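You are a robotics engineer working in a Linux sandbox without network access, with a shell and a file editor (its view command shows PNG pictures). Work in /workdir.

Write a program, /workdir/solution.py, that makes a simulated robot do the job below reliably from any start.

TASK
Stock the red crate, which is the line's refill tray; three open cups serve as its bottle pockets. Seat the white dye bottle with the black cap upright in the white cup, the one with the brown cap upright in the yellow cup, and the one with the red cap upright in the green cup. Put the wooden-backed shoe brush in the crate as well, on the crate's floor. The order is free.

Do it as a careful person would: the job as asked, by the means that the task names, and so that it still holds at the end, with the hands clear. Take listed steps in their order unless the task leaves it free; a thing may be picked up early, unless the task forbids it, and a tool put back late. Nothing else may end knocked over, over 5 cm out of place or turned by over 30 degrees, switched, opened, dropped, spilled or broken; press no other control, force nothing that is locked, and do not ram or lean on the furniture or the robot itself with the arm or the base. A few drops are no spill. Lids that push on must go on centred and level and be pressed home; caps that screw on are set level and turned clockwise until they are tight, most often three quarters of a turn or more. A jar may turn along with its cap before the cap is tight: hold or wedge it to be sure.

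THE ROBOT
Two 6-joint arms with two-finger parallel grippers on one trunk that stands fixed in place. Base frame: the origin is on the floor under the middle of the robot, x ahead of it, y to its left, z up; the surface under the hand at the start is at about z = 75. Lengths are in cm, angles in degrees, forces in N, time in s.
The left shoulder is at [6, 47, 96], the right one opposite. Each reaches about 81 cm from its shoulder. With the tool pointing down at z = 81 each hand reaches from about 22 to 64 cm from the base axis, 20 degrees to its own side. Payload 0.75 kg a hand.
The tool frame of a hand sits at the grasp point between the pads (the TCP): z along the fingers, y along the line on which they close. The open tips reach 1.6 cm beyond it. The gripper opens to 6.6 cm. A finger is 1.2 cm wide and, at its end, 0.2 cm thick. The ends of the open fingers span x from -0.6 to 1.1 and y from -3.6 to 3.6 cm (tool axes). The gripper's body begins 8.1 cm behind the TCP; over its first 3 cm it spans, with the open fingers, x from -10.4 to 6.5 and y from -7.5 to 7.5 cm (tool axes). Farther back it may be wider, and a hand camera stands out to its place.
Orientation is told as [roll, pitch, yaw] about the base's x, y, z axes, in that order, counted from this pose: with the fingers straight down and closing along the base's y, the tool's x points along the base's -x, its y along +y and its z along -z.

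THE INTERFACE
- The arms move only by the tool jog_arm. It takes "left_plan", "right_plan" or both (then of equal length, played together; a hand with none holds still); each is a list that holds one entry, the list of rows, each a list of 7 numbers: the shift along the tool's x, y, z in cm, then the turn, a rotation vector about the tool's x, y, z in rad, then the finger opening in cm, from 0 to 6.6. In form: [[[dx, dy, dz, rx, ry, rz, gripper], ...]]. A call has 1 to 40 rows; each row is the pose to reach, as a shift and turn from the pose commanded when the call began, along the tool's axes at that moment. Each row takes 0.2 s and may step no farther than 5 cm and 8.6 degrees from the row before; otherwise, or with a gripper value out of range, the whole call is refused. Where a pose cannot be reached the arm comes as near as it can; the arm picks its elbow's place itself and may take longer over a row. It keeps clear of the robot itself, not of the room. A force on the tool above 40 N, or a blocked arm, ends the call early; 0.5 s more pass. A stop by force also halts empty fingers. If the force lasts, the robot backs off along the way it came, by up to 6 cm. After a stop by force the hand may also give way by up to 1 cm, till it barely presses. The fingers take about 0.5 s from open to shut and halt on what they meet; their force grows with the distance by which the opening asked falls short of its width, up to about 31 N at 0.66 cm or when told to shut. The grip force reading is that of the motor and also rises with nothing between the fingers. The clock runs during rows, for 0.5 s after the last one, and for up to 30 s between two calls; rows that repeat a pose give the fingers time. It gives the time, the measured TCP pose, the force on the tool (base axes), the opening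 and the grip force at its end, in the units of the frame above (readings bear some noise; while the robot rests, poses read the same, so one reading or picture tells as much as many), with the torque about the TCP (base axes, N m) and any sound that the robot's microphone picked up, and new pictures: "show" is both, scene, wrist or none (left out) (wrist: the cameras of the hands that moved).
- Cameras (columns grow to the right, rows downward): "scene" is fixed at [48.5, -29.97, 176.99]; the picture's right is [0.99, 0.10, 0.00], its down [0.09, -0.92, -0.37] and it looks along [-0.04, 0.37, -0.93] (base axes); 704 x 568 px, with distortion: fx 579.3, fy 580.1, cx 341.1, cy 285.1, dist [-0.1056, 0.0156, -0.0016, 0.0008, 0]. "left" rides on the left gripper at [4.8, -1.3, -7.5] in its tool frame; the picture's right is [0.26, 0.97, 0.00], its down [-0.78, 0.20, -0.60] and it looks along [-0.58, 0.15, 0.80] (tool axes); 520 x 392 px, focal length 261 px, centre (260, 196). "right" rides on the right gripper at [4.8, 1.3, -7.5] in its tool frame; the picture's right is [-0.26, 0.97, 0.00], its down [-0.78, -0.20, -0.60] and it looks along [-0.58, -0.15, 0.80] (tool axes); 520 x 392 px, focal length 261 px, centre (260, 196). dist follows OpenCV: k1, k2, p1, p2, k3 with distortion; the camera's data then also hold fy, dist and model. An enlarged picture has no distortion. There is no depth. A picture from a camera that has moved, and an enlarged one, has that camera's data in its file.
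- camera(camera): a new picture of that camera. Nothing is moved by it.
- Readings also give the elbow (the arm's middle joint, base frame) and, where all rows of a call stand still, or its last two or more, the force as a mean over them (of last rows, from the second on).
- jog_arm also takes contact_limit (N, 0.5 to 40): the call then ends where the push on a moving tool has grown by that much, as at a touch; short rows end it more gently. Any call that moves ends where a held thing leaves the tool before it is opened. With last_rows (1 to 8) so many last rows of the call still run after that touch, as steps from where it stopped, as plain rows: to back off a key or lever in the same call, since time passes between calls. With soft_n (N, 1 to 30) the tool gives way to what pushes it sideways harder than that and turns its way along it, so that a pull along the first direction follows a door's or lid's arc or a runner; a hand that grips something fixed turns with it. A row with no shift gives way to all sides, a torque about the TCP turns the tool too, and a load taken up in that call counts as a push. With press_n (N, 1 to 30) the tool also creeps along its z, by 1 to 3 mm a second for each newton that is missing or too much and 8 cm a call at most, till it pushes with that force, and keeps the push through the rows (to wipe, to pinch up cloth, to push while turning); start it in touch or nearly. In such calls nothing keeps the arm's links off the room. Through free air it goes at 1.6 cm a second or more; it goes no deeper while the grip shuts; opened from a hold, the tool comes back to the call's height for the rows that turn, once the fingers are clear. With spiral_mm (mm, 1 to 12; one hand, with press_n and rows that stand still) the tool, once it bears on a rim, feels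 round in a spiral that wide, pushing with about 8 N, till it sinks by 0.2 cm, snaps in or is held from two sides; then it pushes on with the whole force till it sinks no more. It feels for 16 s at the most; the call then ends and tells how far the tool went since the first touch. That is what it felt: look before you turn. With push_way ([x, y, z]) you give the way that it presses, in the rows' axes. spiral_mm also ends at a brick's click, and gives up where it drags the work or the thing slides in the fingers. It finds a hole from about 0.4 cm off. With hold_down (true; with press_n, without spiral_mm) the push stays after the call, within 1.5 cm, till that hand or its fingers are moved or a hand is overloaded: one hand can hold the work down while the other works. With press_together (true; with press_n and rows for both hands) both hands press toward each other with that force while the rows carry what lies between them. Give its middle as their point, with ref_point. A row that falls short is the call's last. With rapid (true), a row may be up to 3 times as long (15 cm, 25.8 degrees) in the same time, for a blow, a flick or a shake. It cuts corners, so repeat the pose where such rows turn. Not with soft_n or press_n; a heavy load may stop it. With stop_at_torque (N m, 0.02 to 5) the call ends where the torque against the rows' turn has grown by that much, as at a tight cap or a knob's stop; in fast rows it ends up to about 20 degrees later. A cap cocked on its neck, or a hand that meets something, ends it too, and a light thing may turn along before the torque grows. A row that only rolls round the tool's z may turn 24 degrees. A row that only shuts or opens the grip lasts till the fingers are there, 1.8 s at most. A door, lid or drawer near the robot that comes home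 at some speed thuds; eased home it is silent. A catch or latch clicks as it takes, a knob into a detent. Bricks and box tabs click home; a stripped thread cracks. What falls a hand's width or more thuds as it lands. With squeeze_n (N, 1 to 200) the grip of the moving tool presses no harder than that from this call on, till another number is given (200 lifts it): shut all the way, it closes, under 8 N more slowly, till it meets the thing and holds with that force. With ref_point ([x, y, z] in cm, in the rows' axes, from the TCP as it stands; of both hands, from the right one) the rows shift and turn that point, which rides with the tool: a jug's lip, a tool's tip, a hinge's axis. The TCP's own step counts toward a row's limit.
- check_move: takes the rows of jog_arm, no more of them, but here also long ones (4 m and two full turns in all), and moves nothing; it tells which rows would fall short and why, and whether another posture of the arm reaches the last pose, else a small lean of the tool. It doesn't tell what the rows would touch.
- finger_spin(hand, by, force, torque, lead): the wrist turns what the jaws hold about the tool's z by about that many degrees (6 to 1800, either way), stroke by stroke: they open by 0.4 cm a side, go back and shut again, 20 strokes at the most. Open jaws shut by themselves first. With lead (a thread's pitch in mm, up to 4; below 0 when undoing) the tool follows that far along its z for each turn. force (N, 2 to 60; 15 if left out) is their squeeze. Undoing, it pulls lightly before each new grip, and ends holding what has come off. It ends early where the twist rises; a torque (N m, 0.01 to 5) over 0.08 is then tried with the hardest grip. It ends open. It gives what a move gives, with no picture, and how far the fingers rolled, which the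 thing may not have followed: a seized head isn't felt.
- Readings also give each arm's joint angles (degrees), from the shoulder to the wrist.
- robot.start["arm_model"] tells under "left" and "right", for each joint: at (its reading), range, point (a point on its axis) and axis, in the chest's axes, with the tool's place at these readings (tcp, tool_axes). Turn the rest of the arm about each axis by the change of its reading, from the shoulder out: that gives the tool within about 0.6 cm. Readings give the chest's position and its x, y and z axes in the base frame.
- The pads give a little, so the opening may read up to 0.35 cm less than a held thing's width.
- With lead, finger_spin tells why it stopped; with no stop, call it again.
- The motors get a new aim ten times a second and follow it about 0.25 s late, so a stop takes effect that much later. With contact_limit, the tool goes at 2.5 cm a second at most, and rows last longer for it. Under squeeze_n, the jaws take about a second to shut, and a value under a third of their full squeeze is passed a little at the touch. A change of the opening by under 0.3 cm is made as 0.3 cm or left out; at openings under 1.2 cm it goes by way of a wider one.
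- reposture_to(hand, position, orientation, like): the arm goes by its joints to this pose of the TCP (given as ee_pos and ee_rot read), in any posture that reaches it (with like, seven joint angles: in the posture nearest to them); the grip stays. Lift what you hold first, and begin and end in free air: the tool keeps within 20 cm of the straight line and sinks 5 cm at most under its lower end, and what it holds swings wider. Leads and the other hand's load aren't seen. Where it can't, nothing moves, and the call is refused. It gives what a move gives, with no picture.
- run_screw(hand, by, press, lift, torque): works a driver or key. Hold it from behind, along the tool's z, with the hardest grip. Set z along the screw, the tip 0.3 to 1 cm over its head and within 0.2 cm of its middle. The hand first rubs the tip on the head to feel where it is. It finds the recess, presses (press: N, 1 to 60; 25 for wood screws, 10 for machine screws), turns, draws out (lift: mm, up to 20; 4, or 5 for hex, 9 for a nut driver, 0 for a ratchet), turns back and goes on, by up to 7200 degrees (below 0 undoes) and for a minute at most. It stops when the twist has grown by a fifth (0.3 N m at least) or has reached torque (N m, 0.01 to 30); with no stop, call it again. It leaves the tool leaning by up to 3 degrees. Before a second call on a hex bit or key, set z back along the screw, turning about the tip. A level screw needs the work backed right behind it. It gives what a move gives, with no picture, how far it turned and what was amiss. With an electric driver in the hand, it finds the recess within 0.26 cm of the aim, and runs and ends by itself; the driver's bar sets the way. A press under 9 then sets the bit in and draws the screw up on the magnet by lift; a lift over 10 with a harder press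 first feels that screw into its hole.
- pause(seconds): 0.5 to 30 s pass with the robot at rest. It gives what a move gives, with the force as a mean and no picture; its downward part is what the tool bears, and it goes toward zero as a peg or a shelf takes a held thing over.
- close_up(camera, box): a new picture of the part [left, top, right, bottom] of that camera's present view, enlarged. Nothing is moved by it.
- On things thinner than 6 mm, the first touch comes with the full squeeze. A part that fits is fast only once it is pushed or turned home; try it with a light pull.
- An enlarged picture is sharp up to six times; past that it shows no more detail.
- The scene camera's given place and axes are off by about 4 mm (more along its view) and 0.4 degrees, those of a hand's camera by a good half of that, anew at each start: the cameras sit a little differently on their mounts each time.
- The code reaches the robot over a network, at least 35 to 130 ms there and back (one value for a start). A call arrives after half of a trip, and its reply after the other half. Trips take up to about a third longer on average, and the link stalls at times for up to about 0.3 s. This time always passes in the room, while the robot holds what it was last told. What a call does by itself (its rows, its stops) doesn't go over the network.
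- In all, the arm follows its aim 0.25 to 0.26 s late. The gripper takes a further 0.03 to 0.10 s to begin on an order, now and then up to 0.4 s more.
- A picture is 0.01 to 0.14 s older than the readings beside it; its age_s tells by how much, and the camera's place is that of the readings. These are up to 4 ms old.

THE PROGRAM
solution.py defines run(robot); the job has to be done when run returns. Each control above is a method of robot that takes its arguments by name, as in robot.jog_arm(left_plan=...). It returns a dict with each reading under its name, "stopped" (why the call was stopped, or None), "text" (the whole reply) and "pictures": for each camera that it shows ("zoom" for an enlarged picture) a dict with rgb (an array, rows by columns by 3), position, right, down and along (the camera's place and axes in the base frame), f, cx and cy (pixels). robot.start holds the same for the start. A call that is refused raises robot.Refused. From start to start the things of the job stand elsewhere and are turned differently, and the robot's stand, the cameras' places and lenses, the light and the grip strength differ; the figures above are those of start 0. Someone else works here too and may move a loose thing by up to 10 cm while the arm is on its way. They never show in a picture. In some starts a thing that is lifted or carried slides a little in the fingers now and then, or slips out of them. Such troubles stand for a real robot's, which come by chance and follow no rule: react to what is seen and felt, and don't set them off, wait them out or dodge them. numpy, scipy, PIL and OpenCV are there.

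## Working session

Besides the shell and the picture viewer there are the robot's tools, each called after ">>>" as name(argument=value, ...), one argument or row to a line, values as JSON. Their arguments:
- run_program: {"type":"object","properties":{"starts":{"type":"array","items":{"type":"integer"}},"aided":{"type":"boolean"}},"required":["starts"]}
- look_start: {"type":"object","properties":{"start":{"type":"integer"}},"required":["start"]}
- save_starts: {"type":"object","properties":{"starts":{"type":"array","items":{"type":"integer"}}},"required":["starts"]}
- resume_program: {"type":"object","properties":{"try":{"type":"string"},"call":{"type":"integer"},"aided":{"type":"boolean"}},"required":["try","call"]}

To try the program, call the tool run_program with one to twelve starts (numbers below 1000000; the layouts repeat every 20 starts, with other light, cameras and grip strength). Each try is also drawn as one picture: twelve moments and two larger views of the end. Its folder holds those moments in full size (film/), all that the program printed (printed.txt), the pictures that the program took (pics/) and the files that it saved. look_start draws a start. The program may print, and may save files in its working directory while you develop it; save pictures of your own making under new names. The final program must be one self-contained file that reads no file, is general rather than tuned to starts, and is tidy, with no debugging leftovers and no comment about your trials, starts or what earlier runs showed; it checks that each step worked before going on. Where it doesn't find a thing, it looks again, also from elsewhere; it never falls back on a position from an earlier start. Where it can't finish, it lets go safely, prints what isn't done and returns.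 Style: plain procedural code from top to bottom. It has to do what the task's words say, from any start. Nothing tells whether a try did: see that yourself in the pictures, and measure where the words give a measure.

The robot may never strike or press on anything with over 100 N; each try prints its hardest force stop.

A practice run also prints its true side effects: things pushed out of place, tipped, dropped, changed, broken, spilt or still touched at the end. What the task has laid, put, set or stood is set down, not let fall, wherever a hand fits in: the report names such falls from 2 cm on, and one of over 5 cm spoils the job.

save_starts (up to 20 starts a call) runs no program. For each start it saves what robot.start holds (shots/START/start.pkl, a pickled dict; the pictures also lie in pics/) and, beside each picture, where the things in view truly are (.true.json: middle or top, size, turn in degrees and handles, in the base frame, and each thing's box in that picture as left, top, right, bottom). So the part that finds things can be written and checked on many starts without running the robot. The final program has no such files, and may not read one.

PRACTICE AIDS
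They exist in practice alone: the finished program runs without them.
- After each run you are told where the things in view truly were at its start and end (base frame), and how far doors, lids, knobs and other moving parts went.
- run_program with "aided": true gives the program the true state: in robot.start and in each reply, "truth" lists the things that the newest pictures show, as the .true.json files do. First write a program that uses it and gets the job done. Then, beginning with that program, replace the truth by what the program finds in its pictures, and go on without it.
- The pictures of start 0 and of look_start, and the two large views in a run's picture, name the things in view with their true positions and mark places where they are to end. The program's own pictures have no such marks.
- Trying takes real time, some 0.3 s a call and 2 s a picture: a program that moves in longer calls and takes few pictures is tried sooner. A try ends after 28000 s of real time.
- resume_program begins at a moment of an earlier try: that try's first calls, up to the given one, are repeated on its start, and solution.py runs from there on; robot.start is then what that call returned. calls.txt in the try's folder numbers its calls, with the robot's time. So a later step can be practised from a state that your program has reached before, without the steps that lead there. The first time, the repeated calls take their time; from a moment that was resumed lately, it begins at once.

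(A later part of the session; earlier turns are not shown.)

```bash
cd /workdir; cat dev/p4_find.py dev/p5_arm.py
```

```text
# ---------------------------------------------------------------- finding things in a picture

CELL = 0.4
GRID = np.dstack(np.meshgrid(np.arange(12, 94, CELL), np.arange(-72, 78, CELL), indexing="ij"))
# Least and greatest log G, log R/G and log G/B, each against the table's.
COLOURS = {"crate": ((-9, 0.35, -9), (9, 9, 0.1)),
           "white cup": ((-0.3, -9, -9), (9, -0.08, 0.03)),
           "yellow cup": ((-9, -9, 0.35), (9, 0.25, 9)),
           "green cup": ((-9, -9, -0.02), (9, -0.25, 9)),
           "brush": ((0.02, -0.17, 0.04), (9, 0.2, 0.45)),
           "bristles": ((-9, -0.5, -0.4), (-0.35, -0.08, 0.0)),
           "table": ((-0.65, -0.13, -0.09), (0.35, 0.2, 0.09)),
           **dict.fromkeys(CUP_FOR, ((0.4, -9, -9), (9, 0.1, 0.03)))}
CAP_REDNESS = {"black bottle": (-9, 0.09), "brown bottle": (0.09, 0.5), "red bottle": (0.5, 9)}
LEVEL = (2, 2, 0, 0, 0, 8)


def tones(colours):
    red, green, blue = np.moveaxis(colours, -1, 0)
    return np.stack([green, red - green, green - blue], axis=-1)


def overhead(view, z):
    """The picture's tones laid out on the level plane at a height."""
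    return tones(sample(view["log"], project(view, np.dstack([GRID, np.full(GRID.shape[:2], z)]))))


def looks_like(view, name, z):
    """Which cells of a level plane have the colour of a thing."""
    if "table" not in view:
        plane = overhead(view, TABLE)
        brown = np.all((plane[..., 1:] > (0.14, 0.08)) & (plane[..., 1:] < (0.45, 0.3)), axis=-1)
        view["table"] = np.median(plane[brown], axis=0) if brown.any() else np.full(3, np.nan)
    plane, (least, most) = overhead(view, z) - view["table"], COLOURS[name]
    return np.all((plane > least) & (plane < most), axis=-1).astype(np.float32)


def likely_places(likeness, inside, headings, count):
    """The (place, heading) pairs at which a shape, given as a test on its own x and y, fits best."""
    steps = np.arange(-60, 61) * CELL
    x, y = np.meshgrid(steps, steps, indexing="ij")
    scores = []
    for angle in np.radians(headings):
        shape = inside(x * np.cos(angle) + y * np.sin(angle), y * np.cos(angle) - x * np.sin(angle))
        border = cv2.dilate(shape.astype(np.uint8), np.ones((9, 9))).astype(bool) & ~shape
        scores.append(cv2.filter2D(likeness, -1, shape / shape.sum() - 0.7 * border / border.sum()))
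    best, which = np.max(scores, axis=0), np.argmax(scores, axis=0)
    tops = np.argwhere((best > 0.22) & (best >= cv2.dilate(best, np.ones((11, 11)))))
    places = []
    for cell in map(tuple, tops[np.argsort(-best[tuple(tops.T)])]):
        if len(places) < count and all(np.linalg.norm(GRID[cell] - place) > 2 for place, _ in places):
            places.append((GRID[cell], headings[which[cell]]))
    return places


def in_crate(things, point, margin=0.0):
    return "crate" in things and np.all(np.abs(to_local(things["crate"], point)[:2]) < CRATE_INSIDE - margin)


def cup_round(things, point):
    """The name of the cup that a point is in or over, or None."""
    near = [name for name in CUPS if name in things and np.linalg.norm(flat(point - things[name][0])) < 2]
    return near[0] if near else None


def resting(things, place, in_cups=True):
    """The point at a place on whatever would bear a thing there."""
    point = np.append(place[:2], TABLE)
    rise = CRATE_FLOOR * in_crate(things, point) + CUP_FLOOR * bool(in_cups and cup_round(things, point))
    return point + rise * UP


def guesses(view, name, things):
    """Poses at which a thing may be, by its colour and rough shape."""
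    if name == "crate":
        places = likely_places(looks_like(view, name, TABLE + CRATE_HEIGHT),
                               lambda x, y: (abs(x) < 18.7) & (abs(y) < 13.7), range(0, 180, 3), 2)
        return [(np.append(place, TABLE), turn("z", angle)) for place, angle in places]
    if name in CUPS:
        places = likely_places(looks_like(view, name, TABLE + 7), lambda x, y: np.hypot(x, y) < 4.3, [0], 30)
        poses = [(resting(things, place, in_cups=False), np.eye(3)) for place, _ in places]
        return [pose for pose in poses if in_crate(things, pose[0], 2)][:3]
    if name == "brush":
        poses = []
        for roll, colour, half in zip(BRUSH_ROLLS, (name, name, name, "bristles"), (2.6, 1.1, 1.1, 2.2)):
            for place, angle in likely_places(looks_like(view, colour, TABLE + BRUSH_HEIGHT),
                                              lambda x, y: (abs(x) < 8) & (abs(y) < half), range(0, 180, 6), 4):
                axes = turn("ZX", [angle, roll])
                poses.append(laid(name, resting(things, place) - 1.2 * flat(axes[:, 2]), axes))
        return poses
    places = likely_places(looks_like(view, name, TABLE + 12), lambda x, y: abs(np.hypot(x, y) - 2) < 0.8, [0], 10)
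    poses = [(resting(things, place), np.eye(3)) for place, _ in places]
    poses += [(raised(things[cup], CUP_FLOOR)[0], np.eye(3)) for cup in CUPS if cup in things]
    places = likely_places(looks_like(view, name, TABLE + 3.5),
                           lambda x, y: (abs(y) < 2.6) & ((abs(x + 2.5) < 3.9) | (abs(x - 4.9) < 1.2)),
                           range(0, 360, 10), 6)
    for place, angle in places:
        axes = turn("ZY", [angle, 90])
        poses.append(laid(name, resting(things, place) + axes[:, 2], axes))
    return poses


def settle(view, name, guess, things, leeway):
    """Match a guessed pose to the picture's edges.  Returns (match, pose)."""
    things = {**things, name: guess}
    edges = outline(view, name, guess, screens_of(things, but=[name]))
    if len(edges[0]) < 12:
        return 0.0, guess
    middle = edges[0].mean(axis=0)
    scale = view["f"] / to_local(view["pose"], middle)[2]
    swing, _ = best_swing(view, edges, 2.4 * scale, 0.3 * scale)
    moved = at_height(view, project(view, swung((middle, np.eye(3)), swing, view["pose"][0])[0]), middle[2])
    things[name] = guess[0] + moved - middle, guess[1]
    things, match, _ = fit(view, things, {name: leeway}, max(1.1 * scale, 4))
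    return match[name], things[name]


def colour_at(view, pose, points, screens):
    points = to_world(pose, points)
    points = points[in_sight(view, points, screens + view["screens"])]
    if len(points) < 3:
        return np.full(3, np.nan)
    return np.median(tones(sample(view["log"], project(view, points))), axis=0)


def which_bottle(view, pose, things):
    """Name a bottle by how much redder its cap is than its white shoulder; None if it is no bottle."""
    screens = screens_of(things) + [(pose, piece) for piece in BOTTLE]
    shoulder = colour_at(view, pose, lathe([(10.9, 2.8), (12.1, 2.25)], 24), screens)
    cap = colour_at(view, pose, lathe([(15.1, 0.3), (15.1, 0.7)], 8), screens)
    if not stands(pose) or np.isnan(cap[0]):
        facing = heading(to_local(pose, view["pose"][0]))
        side = lathe([(z, r) for z, r in ((13.9, 1.36), (14.4, 1.36))], 24)
        cap = colour_at(view, pose, side[side[:, 0] > 0.9] @ turn("z", facing).T, screens)
    if not shoulder[0] > max(cap[0], view["table"][0]) + 0.35:
        return None
    return next(name for name, (low, high) in CAP_REDNESS.items() if low <= cap[1] - shoulder[1] < high)


def bristle_doubt(view, pose, things):
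    """What to take off a brush's match where its bristles would show and nothing dark does."""
    sides = block(np.linspace(-6, 6, 7), (-2.25, 2.25), (0.6, 1.2, 1.8))
    tips = block(np.linspace(-6, 6, 7), (-1.2, 0, 1.2), (-0.05,))
    screens = screens_of(things, but=["brush"]) + [(pose, piece) for piece in BRUSH]
    tone = colour_at(view, pose, np.vstack([sides, tips]), screens) - view["table"]
    return 0.0 if stands(pose) or np.isnan(tone[0]) else np.clip(0.3 * (tone[0] + 2 * tone[1]) + 0.25, 0.05, 0.6)


def apart(name, pose, things):
    """Whether a bottle or the brush at a pose leaves room for the others."""
    core = to_world(pose, np.linspace((0, 0, 2), (0, 0, 12), 5) if name in CUP_FOR else
                    np.linspace((-6, 0, 2), (6, 0, 2), 5))
    return clearance(core, screens_of({n: things[n] for n in things if n in THING_POINTS}), floor=0) > 1.0


def table_top(view):
    """The outline of the table, and for each cell how far the table is bare round it."""
    bare = cv2.morphologyEx(looks_like(view, "table", TABLE).astype(np.uint8), cv2.MORPH_CLOSE, np.ones((2, 2)))
    wide = cv2.morphologyEx(bare, cv2.MORPH_OPEN, np.ones((9, 9)))
    corners = GRID[wide > 0] if wide.any() else GRID.reshape(-1, 2)
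    room = cv2.distanceTransform(np.pad(bare, 1), cv2.DIST_L2, 5)[1:-1, 1:-1] * CELL
    return cv2.convexHull(corners.astype(np.float32)), room


def find_bottles(view, poses, things, leeway):
    """The best pose for each bottle that is not among the things yet, from some guesses."""
    found, edge = {}, table_top(view)[0]
    for match, pose in sorted((settle(view, "red bottle", pose, things, leeway) for pose in poses), key=lambda m: -m[0]):
        others = {**things, **found}
        middle = middle_of("red bottle", pose)
        if match > 0.55 and cv2.pointPolygonTest(edge, middle[:2].tolist(), False) > 0 and apart("red bottle", pose, others):
            name = which_bottle(view, pose, others)
            if name and name not in others:
                debug("found", name, round(match, 2), "stands" if stands(pose) else "lies", pose=(name, pose))
                found[name] = pose
    return found


def find_things(view, wanted, known):
    """The poses of those wanted things that a picture shows; known holds where things were last."""
    things = {name: pose for name, pose in known.items() if name not in wanted or name not in LOOSE}
    found = {}
    for name in ("crate", *CUPS, "brush"):
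        if name == "brush" and set(wanted) & set(CUP_FOR):
            poses = guesses(view, "red bottle", things) + [known[n] for n in CUP_FOR if n in wanted and n in known]
            found.update(find_bottles(view, poses, things, LEVEL))
            things.update(found)
        if name in wanted:
            poses = guesses(view, name, things) + ([known[name]] if name in known else [])
            others = {**known, **things} if name in CUPS else things
            fits = [settle(view, name, pose, others, LEVEL) for pose in poses]
            if name == "brush":
                fits = [(match - bristle_doubt(view, pose, things), pose) for match, pose in fits]
            match, pose = max(fits, key=lambda seen: seen[0], default=(0, None))
            debug("found", name, round(match, 2), pose=(name, pose) if pose else None)
            if match > 0.5:
                found[name] = things[name] = pose
    return found


# ---------------------------------------------------------------- arm geometry and paths

HANDS = ("left", "right")
OTHER = {"left": "right", "right": "left"}
SHOULDER = {"left": np.array([6.0, 47.0, 96.0]), "right": np.array([6.0, -47.0, 96.0])}
UPPER_ARM, FOREARM, WRIST_TO_TCP, ELBOW_OFFSET = 30.58, 30.0, 20.0, 11.3
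REACH = 59.4
PLINTH = (np.zeros(3), np.eye(3)), solid(block((-20, 17.5), (-60, 60), (60, 83)))
FINGERS_DOWN = np.diag([-1.0, 1.0, -1.0])


def aim(bearing, tilt, spin=0.0):
    """Tool axes that lean by tilt from straight down toward a bearing."""
    return turn("ZY", [bearing, -tilt]) @ FINGERS_DOWN @ turn("z", spin)


def bearing_of(hand, position):
    return heading(position - SHOULDER[hand])


def raised(pose, by):
    return pose[0] + by * UP, pose[1]


def backed(pose, by):
    return pose[0] - by * pose[1][:, 2], pose[1]


def stretch(hand, pose):
    return np.linalg.norm(backed(pose, WRIST_TO_TCP)[0] - SHOULDER[hand])


def within_reach(hand, pose):
    """The pose, leant outward as far as is needed to keep the elbow a little bent."""
    if stretch(hand, pose) <= REACH:
        return pose
    outward, low, high = -turn("z", bearing_of(hand, pose[0]))[:, 1], 0.0, 0.6
    for _ in range(9):
        lean = (low + high) / 2
        too_far = stretch(hand, (pose[0], turn_by(lean * outward) @ pose[1])) > REACH
        low, high = (lean, high) if too_far else (low, lean)
    return pose[0], turn_by(high * outward) @ pose[1]


def wrist_angles(hand, pose):
    """Forearm roll, wrist pitch and tool roll at a pose; None where the arm can't take it."""
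    wrist = backed(pose, WRIST_TO_TCP)[0] - SHOULDER[hand]
    span, out = np.linalg.norm(wrist), flat(wrist) @ unit(flat(pose[0] - SHOULDER[hand]))
    if not 15 < span < REACH + 0.1 or out < 12:
        return None
    lean = angle_between(UP, wrist)
    upper = lean - np.degrees(np.arccos((UPPER_ARM ** 2 + span ** 2 - FOREARM ** 2) / (2 * UPPER_ARM * span)))
    fore = lean + np.degrees(np.arccos((FOREARM ** 2 + span ** 2 - UPPER_ARM ** 2) / (2 * FOREARM * span)))
    tool = turn("ZY", [heading(wrist), fore]).T @ pose[1]
    side = np.sign(tool[0, 2]) or 1.0
    roll = heading(side * tool[:, 2]) if abs(tool[1, 2]) > 0.01 else 0.0
    pitch = side * angle_between(UP, tool[:, 2])
    spin = heading((turn("ZY", [roll, pitch]).T @ tool)[:, 0])
    if upper - ELBOW_OFFSET > 67 or fore - upper + ELBOW_OFFSET > 170 or not -100 < pitch < 120:
        return None
    # A nearly straight wrist that also points sideways makes the forearm whirl round.
    if abs(roll) > (75 if abs(pitch) > 25 else 35) or abs(spin) > 168:
        return None
    return np.array([roll, pitch, spin])


def clearance(points, screens, floor=TABLE):
    """Roughly the least distance from some points to the table and to (pose, solid) pairs."""
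    least = points[:, 2].min() - floor
    low, high = points.min(axis=0), points.max(axis=0)
    for pose, piece in screens:
        corners = to_world(pose, piece["corners"])
        if max((corners.min(axis=0) - high).max(), (low - corners.max(axis=0)).max()) < least:
            gaps = to_local(pose, points) @ piece["faces"][:, :3].T + piece["faces"][:, 3]
            least = min(least, gaps.max(axis=1).min())
    return least


def to_polar(hand, pose):
    """Bearing and distance from the shoulder, height, and the tool's angles against that bearing."""
    bearing = bearing_of(hand, pose[0])
    angles = Rotation.from_matrix(turn("z", -bearing) @ pose[1] @ FINGERS_DOWN).as_euler("YXZ", degrees=True)
    return np.array([bearing, np.linalg.norm(flat(pose[0] - SHOULDER[hand])), pose[0][2], *angles])


def from_polar(hand, polar):
    about = turn("z", polar[0])
    position = flat(SHOULDER[hand]) + about[:, 0] * polar[1] + polar[2] * UP
    return position, about @ turn("YXZ", polar[3:]) @ FINGERS_DOWN


def arc(hand, start, goal, step, inward=0.0, rise=0.0):
    """Poses from start to goal that swing about the shoulder, bowed inward and upward halfway."""
    a, b = to_polar(hand, start), to_polar(hand, goal)
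    length = np.linalg.norm(goal[0] - start[0]) + 1.5 * np.hypot(inward, rise)
    turning = np.linalg.norm(b[3:] - a[3:]) + abs(b[0] - a[0])
    count = int(np.ceil(max(1.3 * length / step, 0.7 * turning / step, 1)))
    shares = np.arange(1, count + 1) / count
    shares -= 0.25 * np.sin(2 * np.pi * shares) / (2 * np.pi)
    bow = np.array([0, -inward, rise, 0, 0, 0])
    return [from_polar(hand, a + (b - a) * s + bow * np.sin(np.pi * s)) for s in shares]


def line(start, goal, step):
    """Poses along the straight way from start to goal."""
    spin = turn_vector(goal[1] @ start[1].T)
    turning = np.degrees(np.linalg.norm(spin))
    count = int(np.ceil(max(np.linalg.norm(goal[0] - start[0]) / step, turning / 4, 1)))
    return [(start[0] + (goal[0] - start[0]) * s, turn_by(spin * s) @ start[1])
            for s in np.arange(1, count + 1) / count]


def path_clearance(hand, poses, screens, points, sag=0.0):
    """The least clearance along some poses; below any margin where one is out of reach."""
    if any(wrist_angles(hand, within_reach(hand, raised(pose, sag))) is None for pose in poses):
        return -99.0
    return min(clearance(to_world(within_reach(hand, pose), points), screens + [PLINTH]) for pose in poses)


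def route(hand, start, goal, screens, points, sag=0.0):
    """How to bow the arc between two poses to stay clear of things, or None."""
    best, best_gap = None, 0.8
    enough = min(2.5, path_clearance(hand, [start, goal], screens, points) - 0.3)
    for bow in ((0, 0), (0, 3), (6, 0), (10, 0), (0, 6), (6, 4), (14, 0), (10, 6), (-6, 0), (5, 10), (0, 13)):
        gap = path_clearance(hand, arc(hand, start, goal, 2.5, *bow), screens, points, sag)
        if gap > max(enough, 0.8):
            return bow
        if gap > best_gap:
            best, best_gap = bow, gap
    return best


# ---------------------------------------------------------------- moving the arms

def tool_pose(job, hand):
    reading = job["reading"]
    return np.array(reading[hand + "_ee_pos"]), turn("xyz", reading[hand + "_ee_rot"]) @ FINGERS_DOWN


def opening_of(job, hand):
    return job["reading"][hand + "_gripper_width"]


def rows_from(start, poses, opening):
    return [[*to_local(start, position).tolist(), *turn_vector(start[1].T @ axes).tolist(), opening]
            for position, axes in poses]


def follow(job, hand, poses, **limits):
    """Command a hand through some poses.  Returns why it was stopped, or None."""
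    poses, retries = [within_reach(hand, pose) for pose in poses], 0
    while poses:
        part, poses, start = poses[:40], poses[40:], job["command"][hand]
        trail = start[0] - tool_pose(job, hand)[0]
        rows = rows_from(start, part, job["grip"][hand])
        try:
            job["reading"] = job["robot"].jog_arm(**{hand + "_plan": [rows]}, show="none", **limits)
        except job["robot"].Refused as refusal:
            return f"refused: {refusal}"
        now, short = tool_pose(job, hand), re.search("out of reach.*", job["reading"]["text"])
        stopped = job["reading"]["stopped"] or (short and short.group())
        job["command"][hand] = part[-1]
        if not stopped:
            continue
        way = [(k, pose) for k, ends in enumerate(zip([start] + part, part)) for pose in line(*ends, 0.1)]
        row, reached = min(way, key=lambda step: np.linalg.norm(step[1][0] - trail - now[0]))
        job["command"][hand] = now if "now the measured one" in stopped else reached
        # Two stops are the arm's own doing: with a nearly straight elbow its friction can read as
        # a force over the limit, and with a straight wrist it can balk at a single pose.
        friction = "passed its limit" in stopped and stretch(hand, now) > 55 and retries == 0
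        if limits or not (friction or ("from this posture" in stopped and retries < 2)):
            return stopped
        rest, retries = part[min(row + 2, len(part) - 1):], retries + 1
        poses = line(job["command"][hand], rest[0], 1.5) + rest + poses
    return None


def go_straight(job, hand, goal, step=1.5, **limits):
    return follow(job, hand, line(job["command"][hand], goal, step) + [goal], **limits)


def order_for(job, hand, goal, turning=(1, 1, 1)):
    """The command that brings the tool to a pose: the soft arm trails it as it does the present one."""
    lack = to_polar(hand, goal) - to_polar(hand, tool_pose(job, hand))
    return from_polar(hand, to_polar(hand, job["command"][hand]) + lack * [1, 1, 1, *turning])


def correct(job, hand, goal, step=1.5, turning=(1, 1, 1)):
    return go_straight(job, hand, order_for(job, hand, goal, turning), step)


def attainable(job, hand, goal):
    """The axes that the tool will take when sent to a pose, which may be beyond its reach."""
    order = order_for(job, hand, goal)
    return within_reach(hand, order)[1] @ order[1].T @ goal[1]


def set_grip(job, hand, opening, squeeze=200):
    job["grip"][hand] = opening
    follow(job, hand, [job["command"][hand]] * (2 if squeeze > 30 else 8), squeeze_n=squeeze)
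    return opening_of(job, hand)
```

```bash
cd /workdir; cat dev/p6_handcam.py; sed -n 1,250p dev/p7_flow.py
```

```text
# ---------------------------------------------------------------- looking with the hand cameras

def blind_out(view, tool, opening):
    """Mark the part of a hand camera's picture that its own fingers cover."""
    mask = np.zeros(view["log"].shape[:2], np.uint8)
    w = opening / 2
    for side in (-1, 1):
        finger = np.vstack([block((-0.6, 1.2), (side * (w - 0.1), side * (w + 0.4)), (1.7,)),
                            block((-2.5, 2.6), (side * (w - 0.1), side * (w + 2.6)), (-3.6,)),
                            block((-2.5, 2.0), (side * w, side * (w + 2.6)), (-6.5,))])
        hull = cv2.convexHull(project(view, to_world(tool, finger)).round().astype(np.int32))
        cv2.fillConvexPoly(mask, hull, 1)
    view["log"][mask > 0] = np.nan


def arm_screens(tool, opening):
    return [(tool, piece) for piece in hand_solids(opening)]


def limb_screens(job, hand):
    """Generous solids round a whole arm, as it stands."""
    tool = tool_pose(job, hand)
    joints = [SHOULDER[hand], np.array(job["reading"][hand + "_elbow"]), backed(tool, WRIST_TO_TCP)[0]]
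    cube, base = block((-6, 6), (-6, 6), (-6, 6)), (np.zeros(3), np.eye(3))
    limbs = [(base, solid(np.vstack([a + cube, b + cube]))) for a, b in zip(joints, joints[1:])]
    return limbs + [(tool, solid((piece["corners"][:, None] + cube / 5).reshape(-1, 3))) for piece in hand_solids(OPEN)]


def scene_view(job):
    view = make_view(job["robot"].camera(camera="scene")["pictures"]["scene"])
    view["screens"] = limb_screens(job, "left") + limb_screens(job, "right")
    return view


def hand_view(job, hand):
    """A new picture from a hand's camera, and the tool pose as read at that moment."""
    view = make_view(job["robot"].camera(camera=hand)["pictures"][hand])
    tool = compose(view["pose"], inverse(job["mount"][hand]))
    blind_out(view, tool, opening_of(job, hand))
    view["screens"] = arm_screens(tool_pose(job, OTHER[hand]), opening_of(job, OTHER[hand]))
    return view, tool


def sight(view, name, expected, others, reach, leeway=(1.5, 1.5, 1.5, 4, 4, 4)):
    """The pose of one thing near where it is expected in a hand's picture, and how well it matches."""
    things = {**others, name: expected}
    edges = outline(view, name, expected, screens_of(things, but=[name]))
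    swing, _ = best_swing(view, edges, reach, 4, (-4, 0, 4))
    things[name] = swung(expected, swing, view["pose"][0])
    things, match, _ = fit(view, things, {name: leeway}, 14, prior={name: expected})
    return things[name], match[name]


def register(view, things):
    """Place a watching camera by the crate and the cups.  Returns what fit returns."""
    marks = [name for name in things if name == "crate" or name in CUPS]
    edges = [outline(view, name, things[name], screens_of(things, but=[name])) for name in marks]
    swing, _ = best_swing(view, [np.vstack(part) for part in zip(*edges)], 42, 3, (-6, -3, 0, 3, 6))
    start = {**view, "pose": swung(view["pose"], swing.T, view["pose"][0])}
    loose = dict.fromkeys(marks, (0.2, 0.2, 0.02, 0, 0, 0))
    return fit(start, things, loose, 10, (1.0, 1.0, 1.0, 4, 4, 4), {"camera": view["pose"]})


def track(view, things, name, sure):
    """Find a carried thing, and the cup it is meant for, in a placed camera's picture."""
    expected = things[name]
    loose = {name: (0.3, 0.3, 0.5, 1, 1, 1) if sure else (0.8, 0.8, 0.8, 4, 4, 4)}
    if name in CUP_FOR:
        loose[CUP_FOR[name]] = (0.2, 0.2, 0.01, 0, 0, 0)
    if not sure:
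        edges = outline(view, name, expected, screens_of(things, but=[name]))
        swing, _ = best_swing(view, edges, 22, 2, (-5, 0, 5))
        things = {**things, name: swung(expected, swing, view["pose"][0])}
    return fit(view, things, loose, 7, prior={name: expected})[:2]


def watch_posts(job, hand, name, poses, holder):
    """Poses from which a free hand sees a carried thing, best first; holder lists the other hand's."""
    mount, centre = job["mount"][hand], np.mean([pose[0] for pose in poses], axis=0) + 3 * UP
    arm = [screen for tool in holder for screen in arm_screens(tool, OPEN)]
    ray = mount[1] @ unit(np.array([0, -0.33, 1]))
    blank = {"f": job["lens"]["f"], "centre": job["lens"]["centre"], "size": job["lens"]["size"],
             "log": np.zeros((*job["lens"]["size"][::-1], 3), np.float32), "pose": mount}
    blind_out(blank, (np.zeros(3), np.eye(3)), OPEN)
    posts = []
    for bearing, slope, distance in itertools.product(range(-180, 180, 15), (31, 38, 48, 58), (32, 37, 43, 50)):
        along = aim(bearing, 90 - slope)[:, 2]
        axes = aim(bearing, 72 - slope)
        axes = turn_onto(axes @ ray, along) @ axes
        tool = centre - distance * along - axes @ mount[0], axes
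        angles = wrist_angles(hand, tool)
        if angles is None or angles[1] < 30 or abs(angles[2]) > 100 or tool[0][2] < TABLE + 24:
            continue
        if clearance(to_world(tool, HAND_POINTS[OPEN]), arm) < 6:
            continue
        seen = []
        for pose, holding in zip(poses, holder):
            view = {**blank, "pose": compose(tool, mount), "screens": arm_screens(holding, 3.0)}
            things = {**job["things"], name: pose}
            seen += [len(outline(view, n, things[n], screens_of(things, but=[n]))[0])
                     for n in (name, CUP_FOR.get(name, "crate"))]
        posts.append((np.log(np.array(seen) + 1).mean(), tool))
    return [tool for _, tool in sorted(posts, key=lambda post: -post[0])]


# ---------------------------------------------------------------- choosing grasps and places

CAP_AHEAD, BRUSH_GRIP = 0.95, 1.7
# For each hold: the opening on the way in, the squeeze, and the openings that a sound grip reads.
# A hinge hold is so light that a fallen bottle swings upright about its cap as it is lifted.
HOLDS = {"cap": (OPEN, 200, (2.47, 2.95)), "hinge": (AJAR, 8, (2.47, 3.0)),
         "body": (OPEN, 200, (5.1, 5.8)), "across": (OPEN, 200, (3.5, 5.7)), "rake": (0.0, 200, None)}
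RAKE_HOVER, RAKE_STROKE = 1.0, 5.0
SAG, STANDOFF = 3.0, 7.0
TRAVEL_HEIGHT, CARRY_HEIGHT = TABLE + 24, TABLE + CRATE_HEIGHT + 3.5


def parking(hand):
    position = SHOULDER[hand] + turn("z", 25 if hand == "left" else -25) @ [20.0, 0, 14]
    return position, aim(bearing_of(hand, position), 10)


def approach(tool):
    """The poses above and just short of a grasp."""
    near = backed(tool, STANDOFF)
    return raised(near, max(TRAVEL_HEIGHT - near[0][2], 2)), near


def lifted(tool, pose, name, hold):
    """The tool pose that has a thing just above the crate's rim."""
    if hold == "hinge":
        return raised(tool, CARRY_HEIGHT + CAP_MIDDLE - handle(name, pose)[2])
    return raised(tool, CARRY_HEIGHT - to_world(pose, THING_POINTS[name])[:, 2].min())


def free_way(things, hand, name, hold, tool, pose):
    """The least clearance of a hand that comes to a thing at a pose and lifts it, or the reverse."""
    top = raised(lifted(tool, pose, name, hold), SAG)
    if stretch(hand, top if hold == "cap" else tool) > REACH + 0.5:
        return -99.0
    screens, points = screens_of(things, but=[name]), HAND_POINTS[HOLDS[hold][0]]
    gap = path_clearance(hand, [tool], screens, points)
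    if gap < -0.5:
        return gap
    above, near = approach(tool)
    return path_clearance(hand, line(above, near, 4) + line(near, tool, 2.5) + line(tool, top, 4), screens, points)


def bottle_grasps(hand, pose, hold):
    """(cost, tool pose) pairs for a hold on a bottle."""
    if hold == "cap":
        for swerve, tilt in itertools.product((0, -25, 25, -50, 50), range(30, 70, 5)):
            axes = aim(bearing_of(hand, pose[0]) + swerve, tilt)
            yield tilt / 10 + abs(swerve) / 12, backed((to_world(pose, CAP_MIDDLE * UP), axes), CAP_AHEAD)
        return
    down = heading(pose[1].T @ -UP)
    heights, slopes, ahead = (((CAP_MIDDLE,), range(0, 111, 10), CAP_AHEAD) if hold == "hinge" else
                              ((7.0, 4.5), range(30, 151, 10), 0.3))
    for height, roll, slope, spin in itertools.product(heights, range(-36, 37, 12), slopes, (0, 180)):
        tool = compose(pose, backed((height * UP, aim(down + roll, slope, spin)), ahead))
        tilt = angle_between(tool[1][:, 2], -UP)
        if tilt < 62:
            yield abs(roll) / 15 + tilt / 40 + (heights[0] - height) / 2, tool


def brush_grasps(pose, hold):
    """(cost, tool pose) pairs across the brush, or with the shut fingers over one of its long edges."""
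    roll = max((0, 90, 180, 270), key=lambda roll: (pose[1] @ turn("x", roll))[2, 2])
    frame = handle("brush", pose), pose[1] @ turn("x", roll)
    half_width, half_height = (1.9, 2.6) if roll % 180 else (2.6, 1.9)
    shifts = (0, 2, 3.5, 5, 6.5, -2, -3.5, -5, -6.5) if hold == "across" else (0, 2, -2)
    leans = (0, -10, 10, -20, 20) if hold == "across" else (-28, 28, -36, 36)
    for end, tilt, lean, shift in itertools.product((0, 180), (0, 6, 12, 18, 27, 36), leans, shifts):
        axes = aim(0, tilt) @ turn("x", lean)
        grasp = np.array([-shift, 0, BRUSH_GRIP]), axes
        if hold == "rake":
            grasp = backed((np.array([-shift, np.sign(axes[1, 2]) * half_width, half_height + RAKE_HOVER]), axes), 1.6)
        yield shift ** 2 / 35 + tilt ** 2 / 700 + abs(lean) / 10, compose((frame[0], frame[1] @ turn("z", end)), grasp)


def grasps(things, name, hold):
    """Ways in which a hand can get at a thing, as plans that lack their end, the cheapest first."""
    pose, ranked = things[name], []
    for hand in HANDS:
        for cost, tool in brush_grasps(pose, hold) if name == "brush" else bottle_grasps(hand, pose, hold):
            angles = wrist_angles(hand, within_reach(hand, tool)) if stretch(hand, tool) < REACH + 0.5 else None
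            if angles is not None:
                crossing = max(abs(bearing_of(hand, tool[0])) - 45, 0)
                ranked.append((cost + crossing / 4 + abs(angles[2]) / 150, hand, tool))
    for cost, hand, tool in sorted(ranked, key=lambda option: option[0]):
        gap = free_way(things, hand, name, hold, tool, pose)
        if gap > {"cap": 1.0, "rake": -0.3}.get(hold, 0.4):
            yield {"name": name, "hand": hand, "hold": hold, "tool": tool, "cost": cost - min(gap, 1.5),
                   "spot": None, "final": False}


def hangs_ahead(name, held):
    """Whether a bottle is held by its cap from a slant, so that it may face any way when upright."""
    return name in CUP_FOR and held[1][0, 2] < -0.35 and held[1][2, 2] < -0.3 and abs(held[0][2]) > 4


def holding_pose(hand, name, held, spot):
    """The tool pose that has a held thing at a spot."""
    if not (stands(spot) and hangs_ahead(name, held)):
        return compose(spot, inverse(held))
    axis = held[1][:, 2]
    axes = aim(bearing_of(hand, spot[0]), angle_between(axis, -UP), -heading(-axis))
    return spot[0] - axes @ held[0], axes


def goal_spots(things, name):
    """The poses in which a thing may end."""
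    if name in CUP_FOR:
        seat = raised(things[CUP_FOR[name]], CUP_FLOOR)
        return [seat] if apart(name, seat, {n: things[n] for n in things if n != name}) else []
    screens = screens_of(things, but=[name])
    axes = turn("z", -heading(things[name][1][:, 0])) @ nearest_roll(things[name][1], BRUSH_ROLLS)
    spots = [compose(things["crate"], laid(name, np.array([along, across, CRATE_FLOOR]), turn("z", skew) @ axes))
             for along, across, skew in itertools.product(np.arange(-8, 8.1), np.arange(-8, 8.1), (-10, 0, 10))]
    spots = [spot for spot in spots if clearance(to_world(spot, THING_POINTS[name]), screens, floor=0) > 1.2]
    return spots + [swung(spot, turn("z", 180), handle(name, spot)) for spot in spots]


def direct_plans(things, name):
    """Plans that put a thing in its place or, for a fallen bottle, stand it up."""
    pose = things[name]
    hold = "across" if name == "brush" else "cap" if stands(pose) else "hinge"
    if hold == "hinge":
        yield from grasps(things, name, hold)
        return
    spots, screens = goal_spots(things, name), screens_of(things, but=[name])
    for plan in grasps(things, name, hold):
        hand, held, ends = plan["hand"], compose(inverse(plan["tool"]), pose), []
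        for spot in spots:
            end = holding_pose(hand, name, held, spot)
            if stretch(hand, end) < REACH + 0.5 and wrist_angles(hand, within_reach(hand, end)) is not None:
                strain = max(stretch(hand, end) - 55, 0) ** 2 / 25
                ends.append((strain - min(clearance(to_world(end, HAND_POINTS[OPEN]), screens), 2), spot, end))
        for cost, spot, end in sorted(ends, key=lambda option: option[0])[:3]:
            if free_way(things, hand, name, hold, end, spot) > (1.0 if hold == "cap" else 0.2):
                yield {**plan, "cost": plan["cost"] + cost, "spot": spot, "final": True}
                break


def spare_spots(job, hand, name, hold, held, pose):
    """Bare places where a thing, held at a pose, could be set down for the time being."""
    things, screens = job["things"], screens_of(job["things"], but=[name])
    lying = hold == "body"
    axes = turn_onto(pose[1][:, 2], flat(pose[1][:, 2]) if lying else UP) @ pose[1]
    if name == "brush":
        axes = nearest_roll(pose[1], BRUSH_ROLLS)
    places = GRID[::6, ::6].reshape(-1, 2)
    costs = (np.abs(np.linalg.norm(places - SHOULDER[hand][:2], axis=1) - 45) / 8
             + np.linalg.norm(places - handle(name, pose)[:2], axis=1) / 10)
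    options = []
    for cost, place in sorted(zip(costs, map(tuple, places)))[:350]:
        for angle in (0, -30, 30, -60, 60, -100, 100):
            spot = laid(name, resting(things, np.array(place)), turn("z", angle) @ axes)
            points = to_world(spot, THING_POINTS[name])
            cells = np.clip((points[:, :2] - GRID[0, 0]) / CELL, 0, np.array(GRID.shape[:2]) - 1).astype(int)
            inside = in_crate(things, spot[0])
            room = 3.0 if inside and not lying else job["room"][tuple(cells.T)].min()
            room = min(room, clearance(points, screens, floor=0)) if room > 1.5 else room
            if room > 1.5:
                options.append((cost + abs(angle) / 60 + inside - min(room, 6) / 2, spot))
    for _, spot in sorted(options, key=lambda option: option[0])[:150]:
        if free_way(things, hand, name, "body" if lying else "across" if name == "brush" else "cap",
                    holding_pose(hand, name, held, spot), spot) > 1.0:
            yield spot


def handy_spot(job, hand, name, hold, held, pose):
    """A spare spot from which the job can go on, or None."""
    spots = itertools.islice(spare_spots(job, hand, name, hold, held, pose), 0, 40, 3)
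    return next((spot for spot in spots if any(direct_plans({**job["things"], name: spot}, name))), None)


def relay_plans(job, name):
    """Plans that only move a thing to where it is easier to take."""
    pose = job["things"][name]
    hold = "across" if name == "brush" else "cap" if stands(pose) else "body"
    for plan in itertools.islice(grasps(job["things"], name, hold), 3):
        spot = handy_spot(job, plan["hand"], name, hold, compose(inverse(plan["tool"]), pose), pose)
        if spot:
            yield {**plan, "spot": spot}


def rake_plans(things, name):
    """Plans that draw the brush sideways, off something that leaves no room for a finger."""
    pose, screens = things[name], screens_of(things, but=[name])
    for plan in grasps(things, name, "rake") if name == "brush" else ():
        side = np.cross(UP, pose[1][:, 0])
        stroke = -np.sign(side @ plan["tool"][1][:, 2]) * RAKE_STROKE * side
        spot, end = (pose[0] + stroke, pose[1]), (plan["tool"][0] + stroke, plan["tool"][1])
        if (clearance(to_world(spot, THING_POINTS[name]), screens, floor=0) > 2
                and free_way(things, plan["hand"], name, "rake", end, spot) > 0.5):
            yield {**plan, "spot": spot}


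def meets_body(job, plan):
    """Whether the robot would refuse a grasp for coming too near itself."""
    hand, (position, axes) = plan["hand"], plan["tool"]
    poses = [within_reach(hand, pose) for pose in (*approach(plan["tool"]), (position - [0.6, 0, 0], axes))]
    rows = rows_from(job["command"][hand], poses, HOLDS[plan["hold"]][0])
    return "robot's body" in job["robot"].check_move(**{hand + "_plan": [rows]})["text"]


def rotated(items, by):
    return items[by % len(items):] + items[:by % len(items)] if items else items


def choose_plan(job, todo):
    """The next move.  As tries come to nothing, other grasps, other kinds of move and other things go first."""
    things = job["things"]
    for name in sorted(todo, key=lambda name: job["tries"][name] // 4):
        if {name, "crate", CUP_FOR.get(name, "crate")} <= set(things):
            misses = job["misses"][name]
            for kind in rotated([direct_plans(things, name), relay_plans(job, name), rake_plans(things, name)], misses // 4):
                for plan in rotated(sorted(itertools.islice(kind, 10), key=lambda plan: plan["cost"]), misses // 2 * 3):
                    if not meets_body(job, plan):
                        return plan
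            debug("no plan", name, things[name][0], things[name][1][:, 2])
    return None


# ---------------------------------------------------------------- taking and putting

def travel(job, hand, goal, name=None, held=None):
    """Swing a hand, with what it holds, to a pose above the things.  Returns whether it got there."""
    screens = screens_of(job["things"], but=[name]) + arm_screens(tool_pose(job, OTHER[hand]), OPEN)
    points = np.vstack([HAND_POINTS[OPEN], to_world(held, THING_POINTS[name])]) if name else HAND_POINTS[OPEN]
    bow = route(hand, tool_pose(job, hand), goal, screens, points, SAG - 1 if name else 0)
    debug("travel", hand, goal[0], bow)
    if bow is None:
        return False
    if name in CUP_FOR:
        goal = raised(goal, 1.5)
    return follow(job, hand, arc(hand, job["command"][hand], goal, 2.2 if name else 3.5, *bow)) is None


def park(job, hand):
    """Take an empty hand back along its fingers, up, and out of the scene camera's way."""
    now = tool_pose(job, hand)
    if now[0][2] < TRAVEL_HEIGHT - 1:
        above, near = approach(raised((now[0], job["command"][hand][1]), 1.5))
        follow(job, hand, line(job["command"][hand], near, 1.5) + line(near, above, 3))
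    job["grip"][hand] = OPEN
    for _ in range(3):
        if np.linalg.norm(tool_pose(job, hand)[0] - parking(hand)[0]) < 4 or travel(job, hand, parking(hand)):
            break
        position, axes = job["command"][hand]
        go_straight(job, hand, (position + 5 * UP + 3 * unit(flat(SHOULDER[hand] - position)), axes), 2.5)
```

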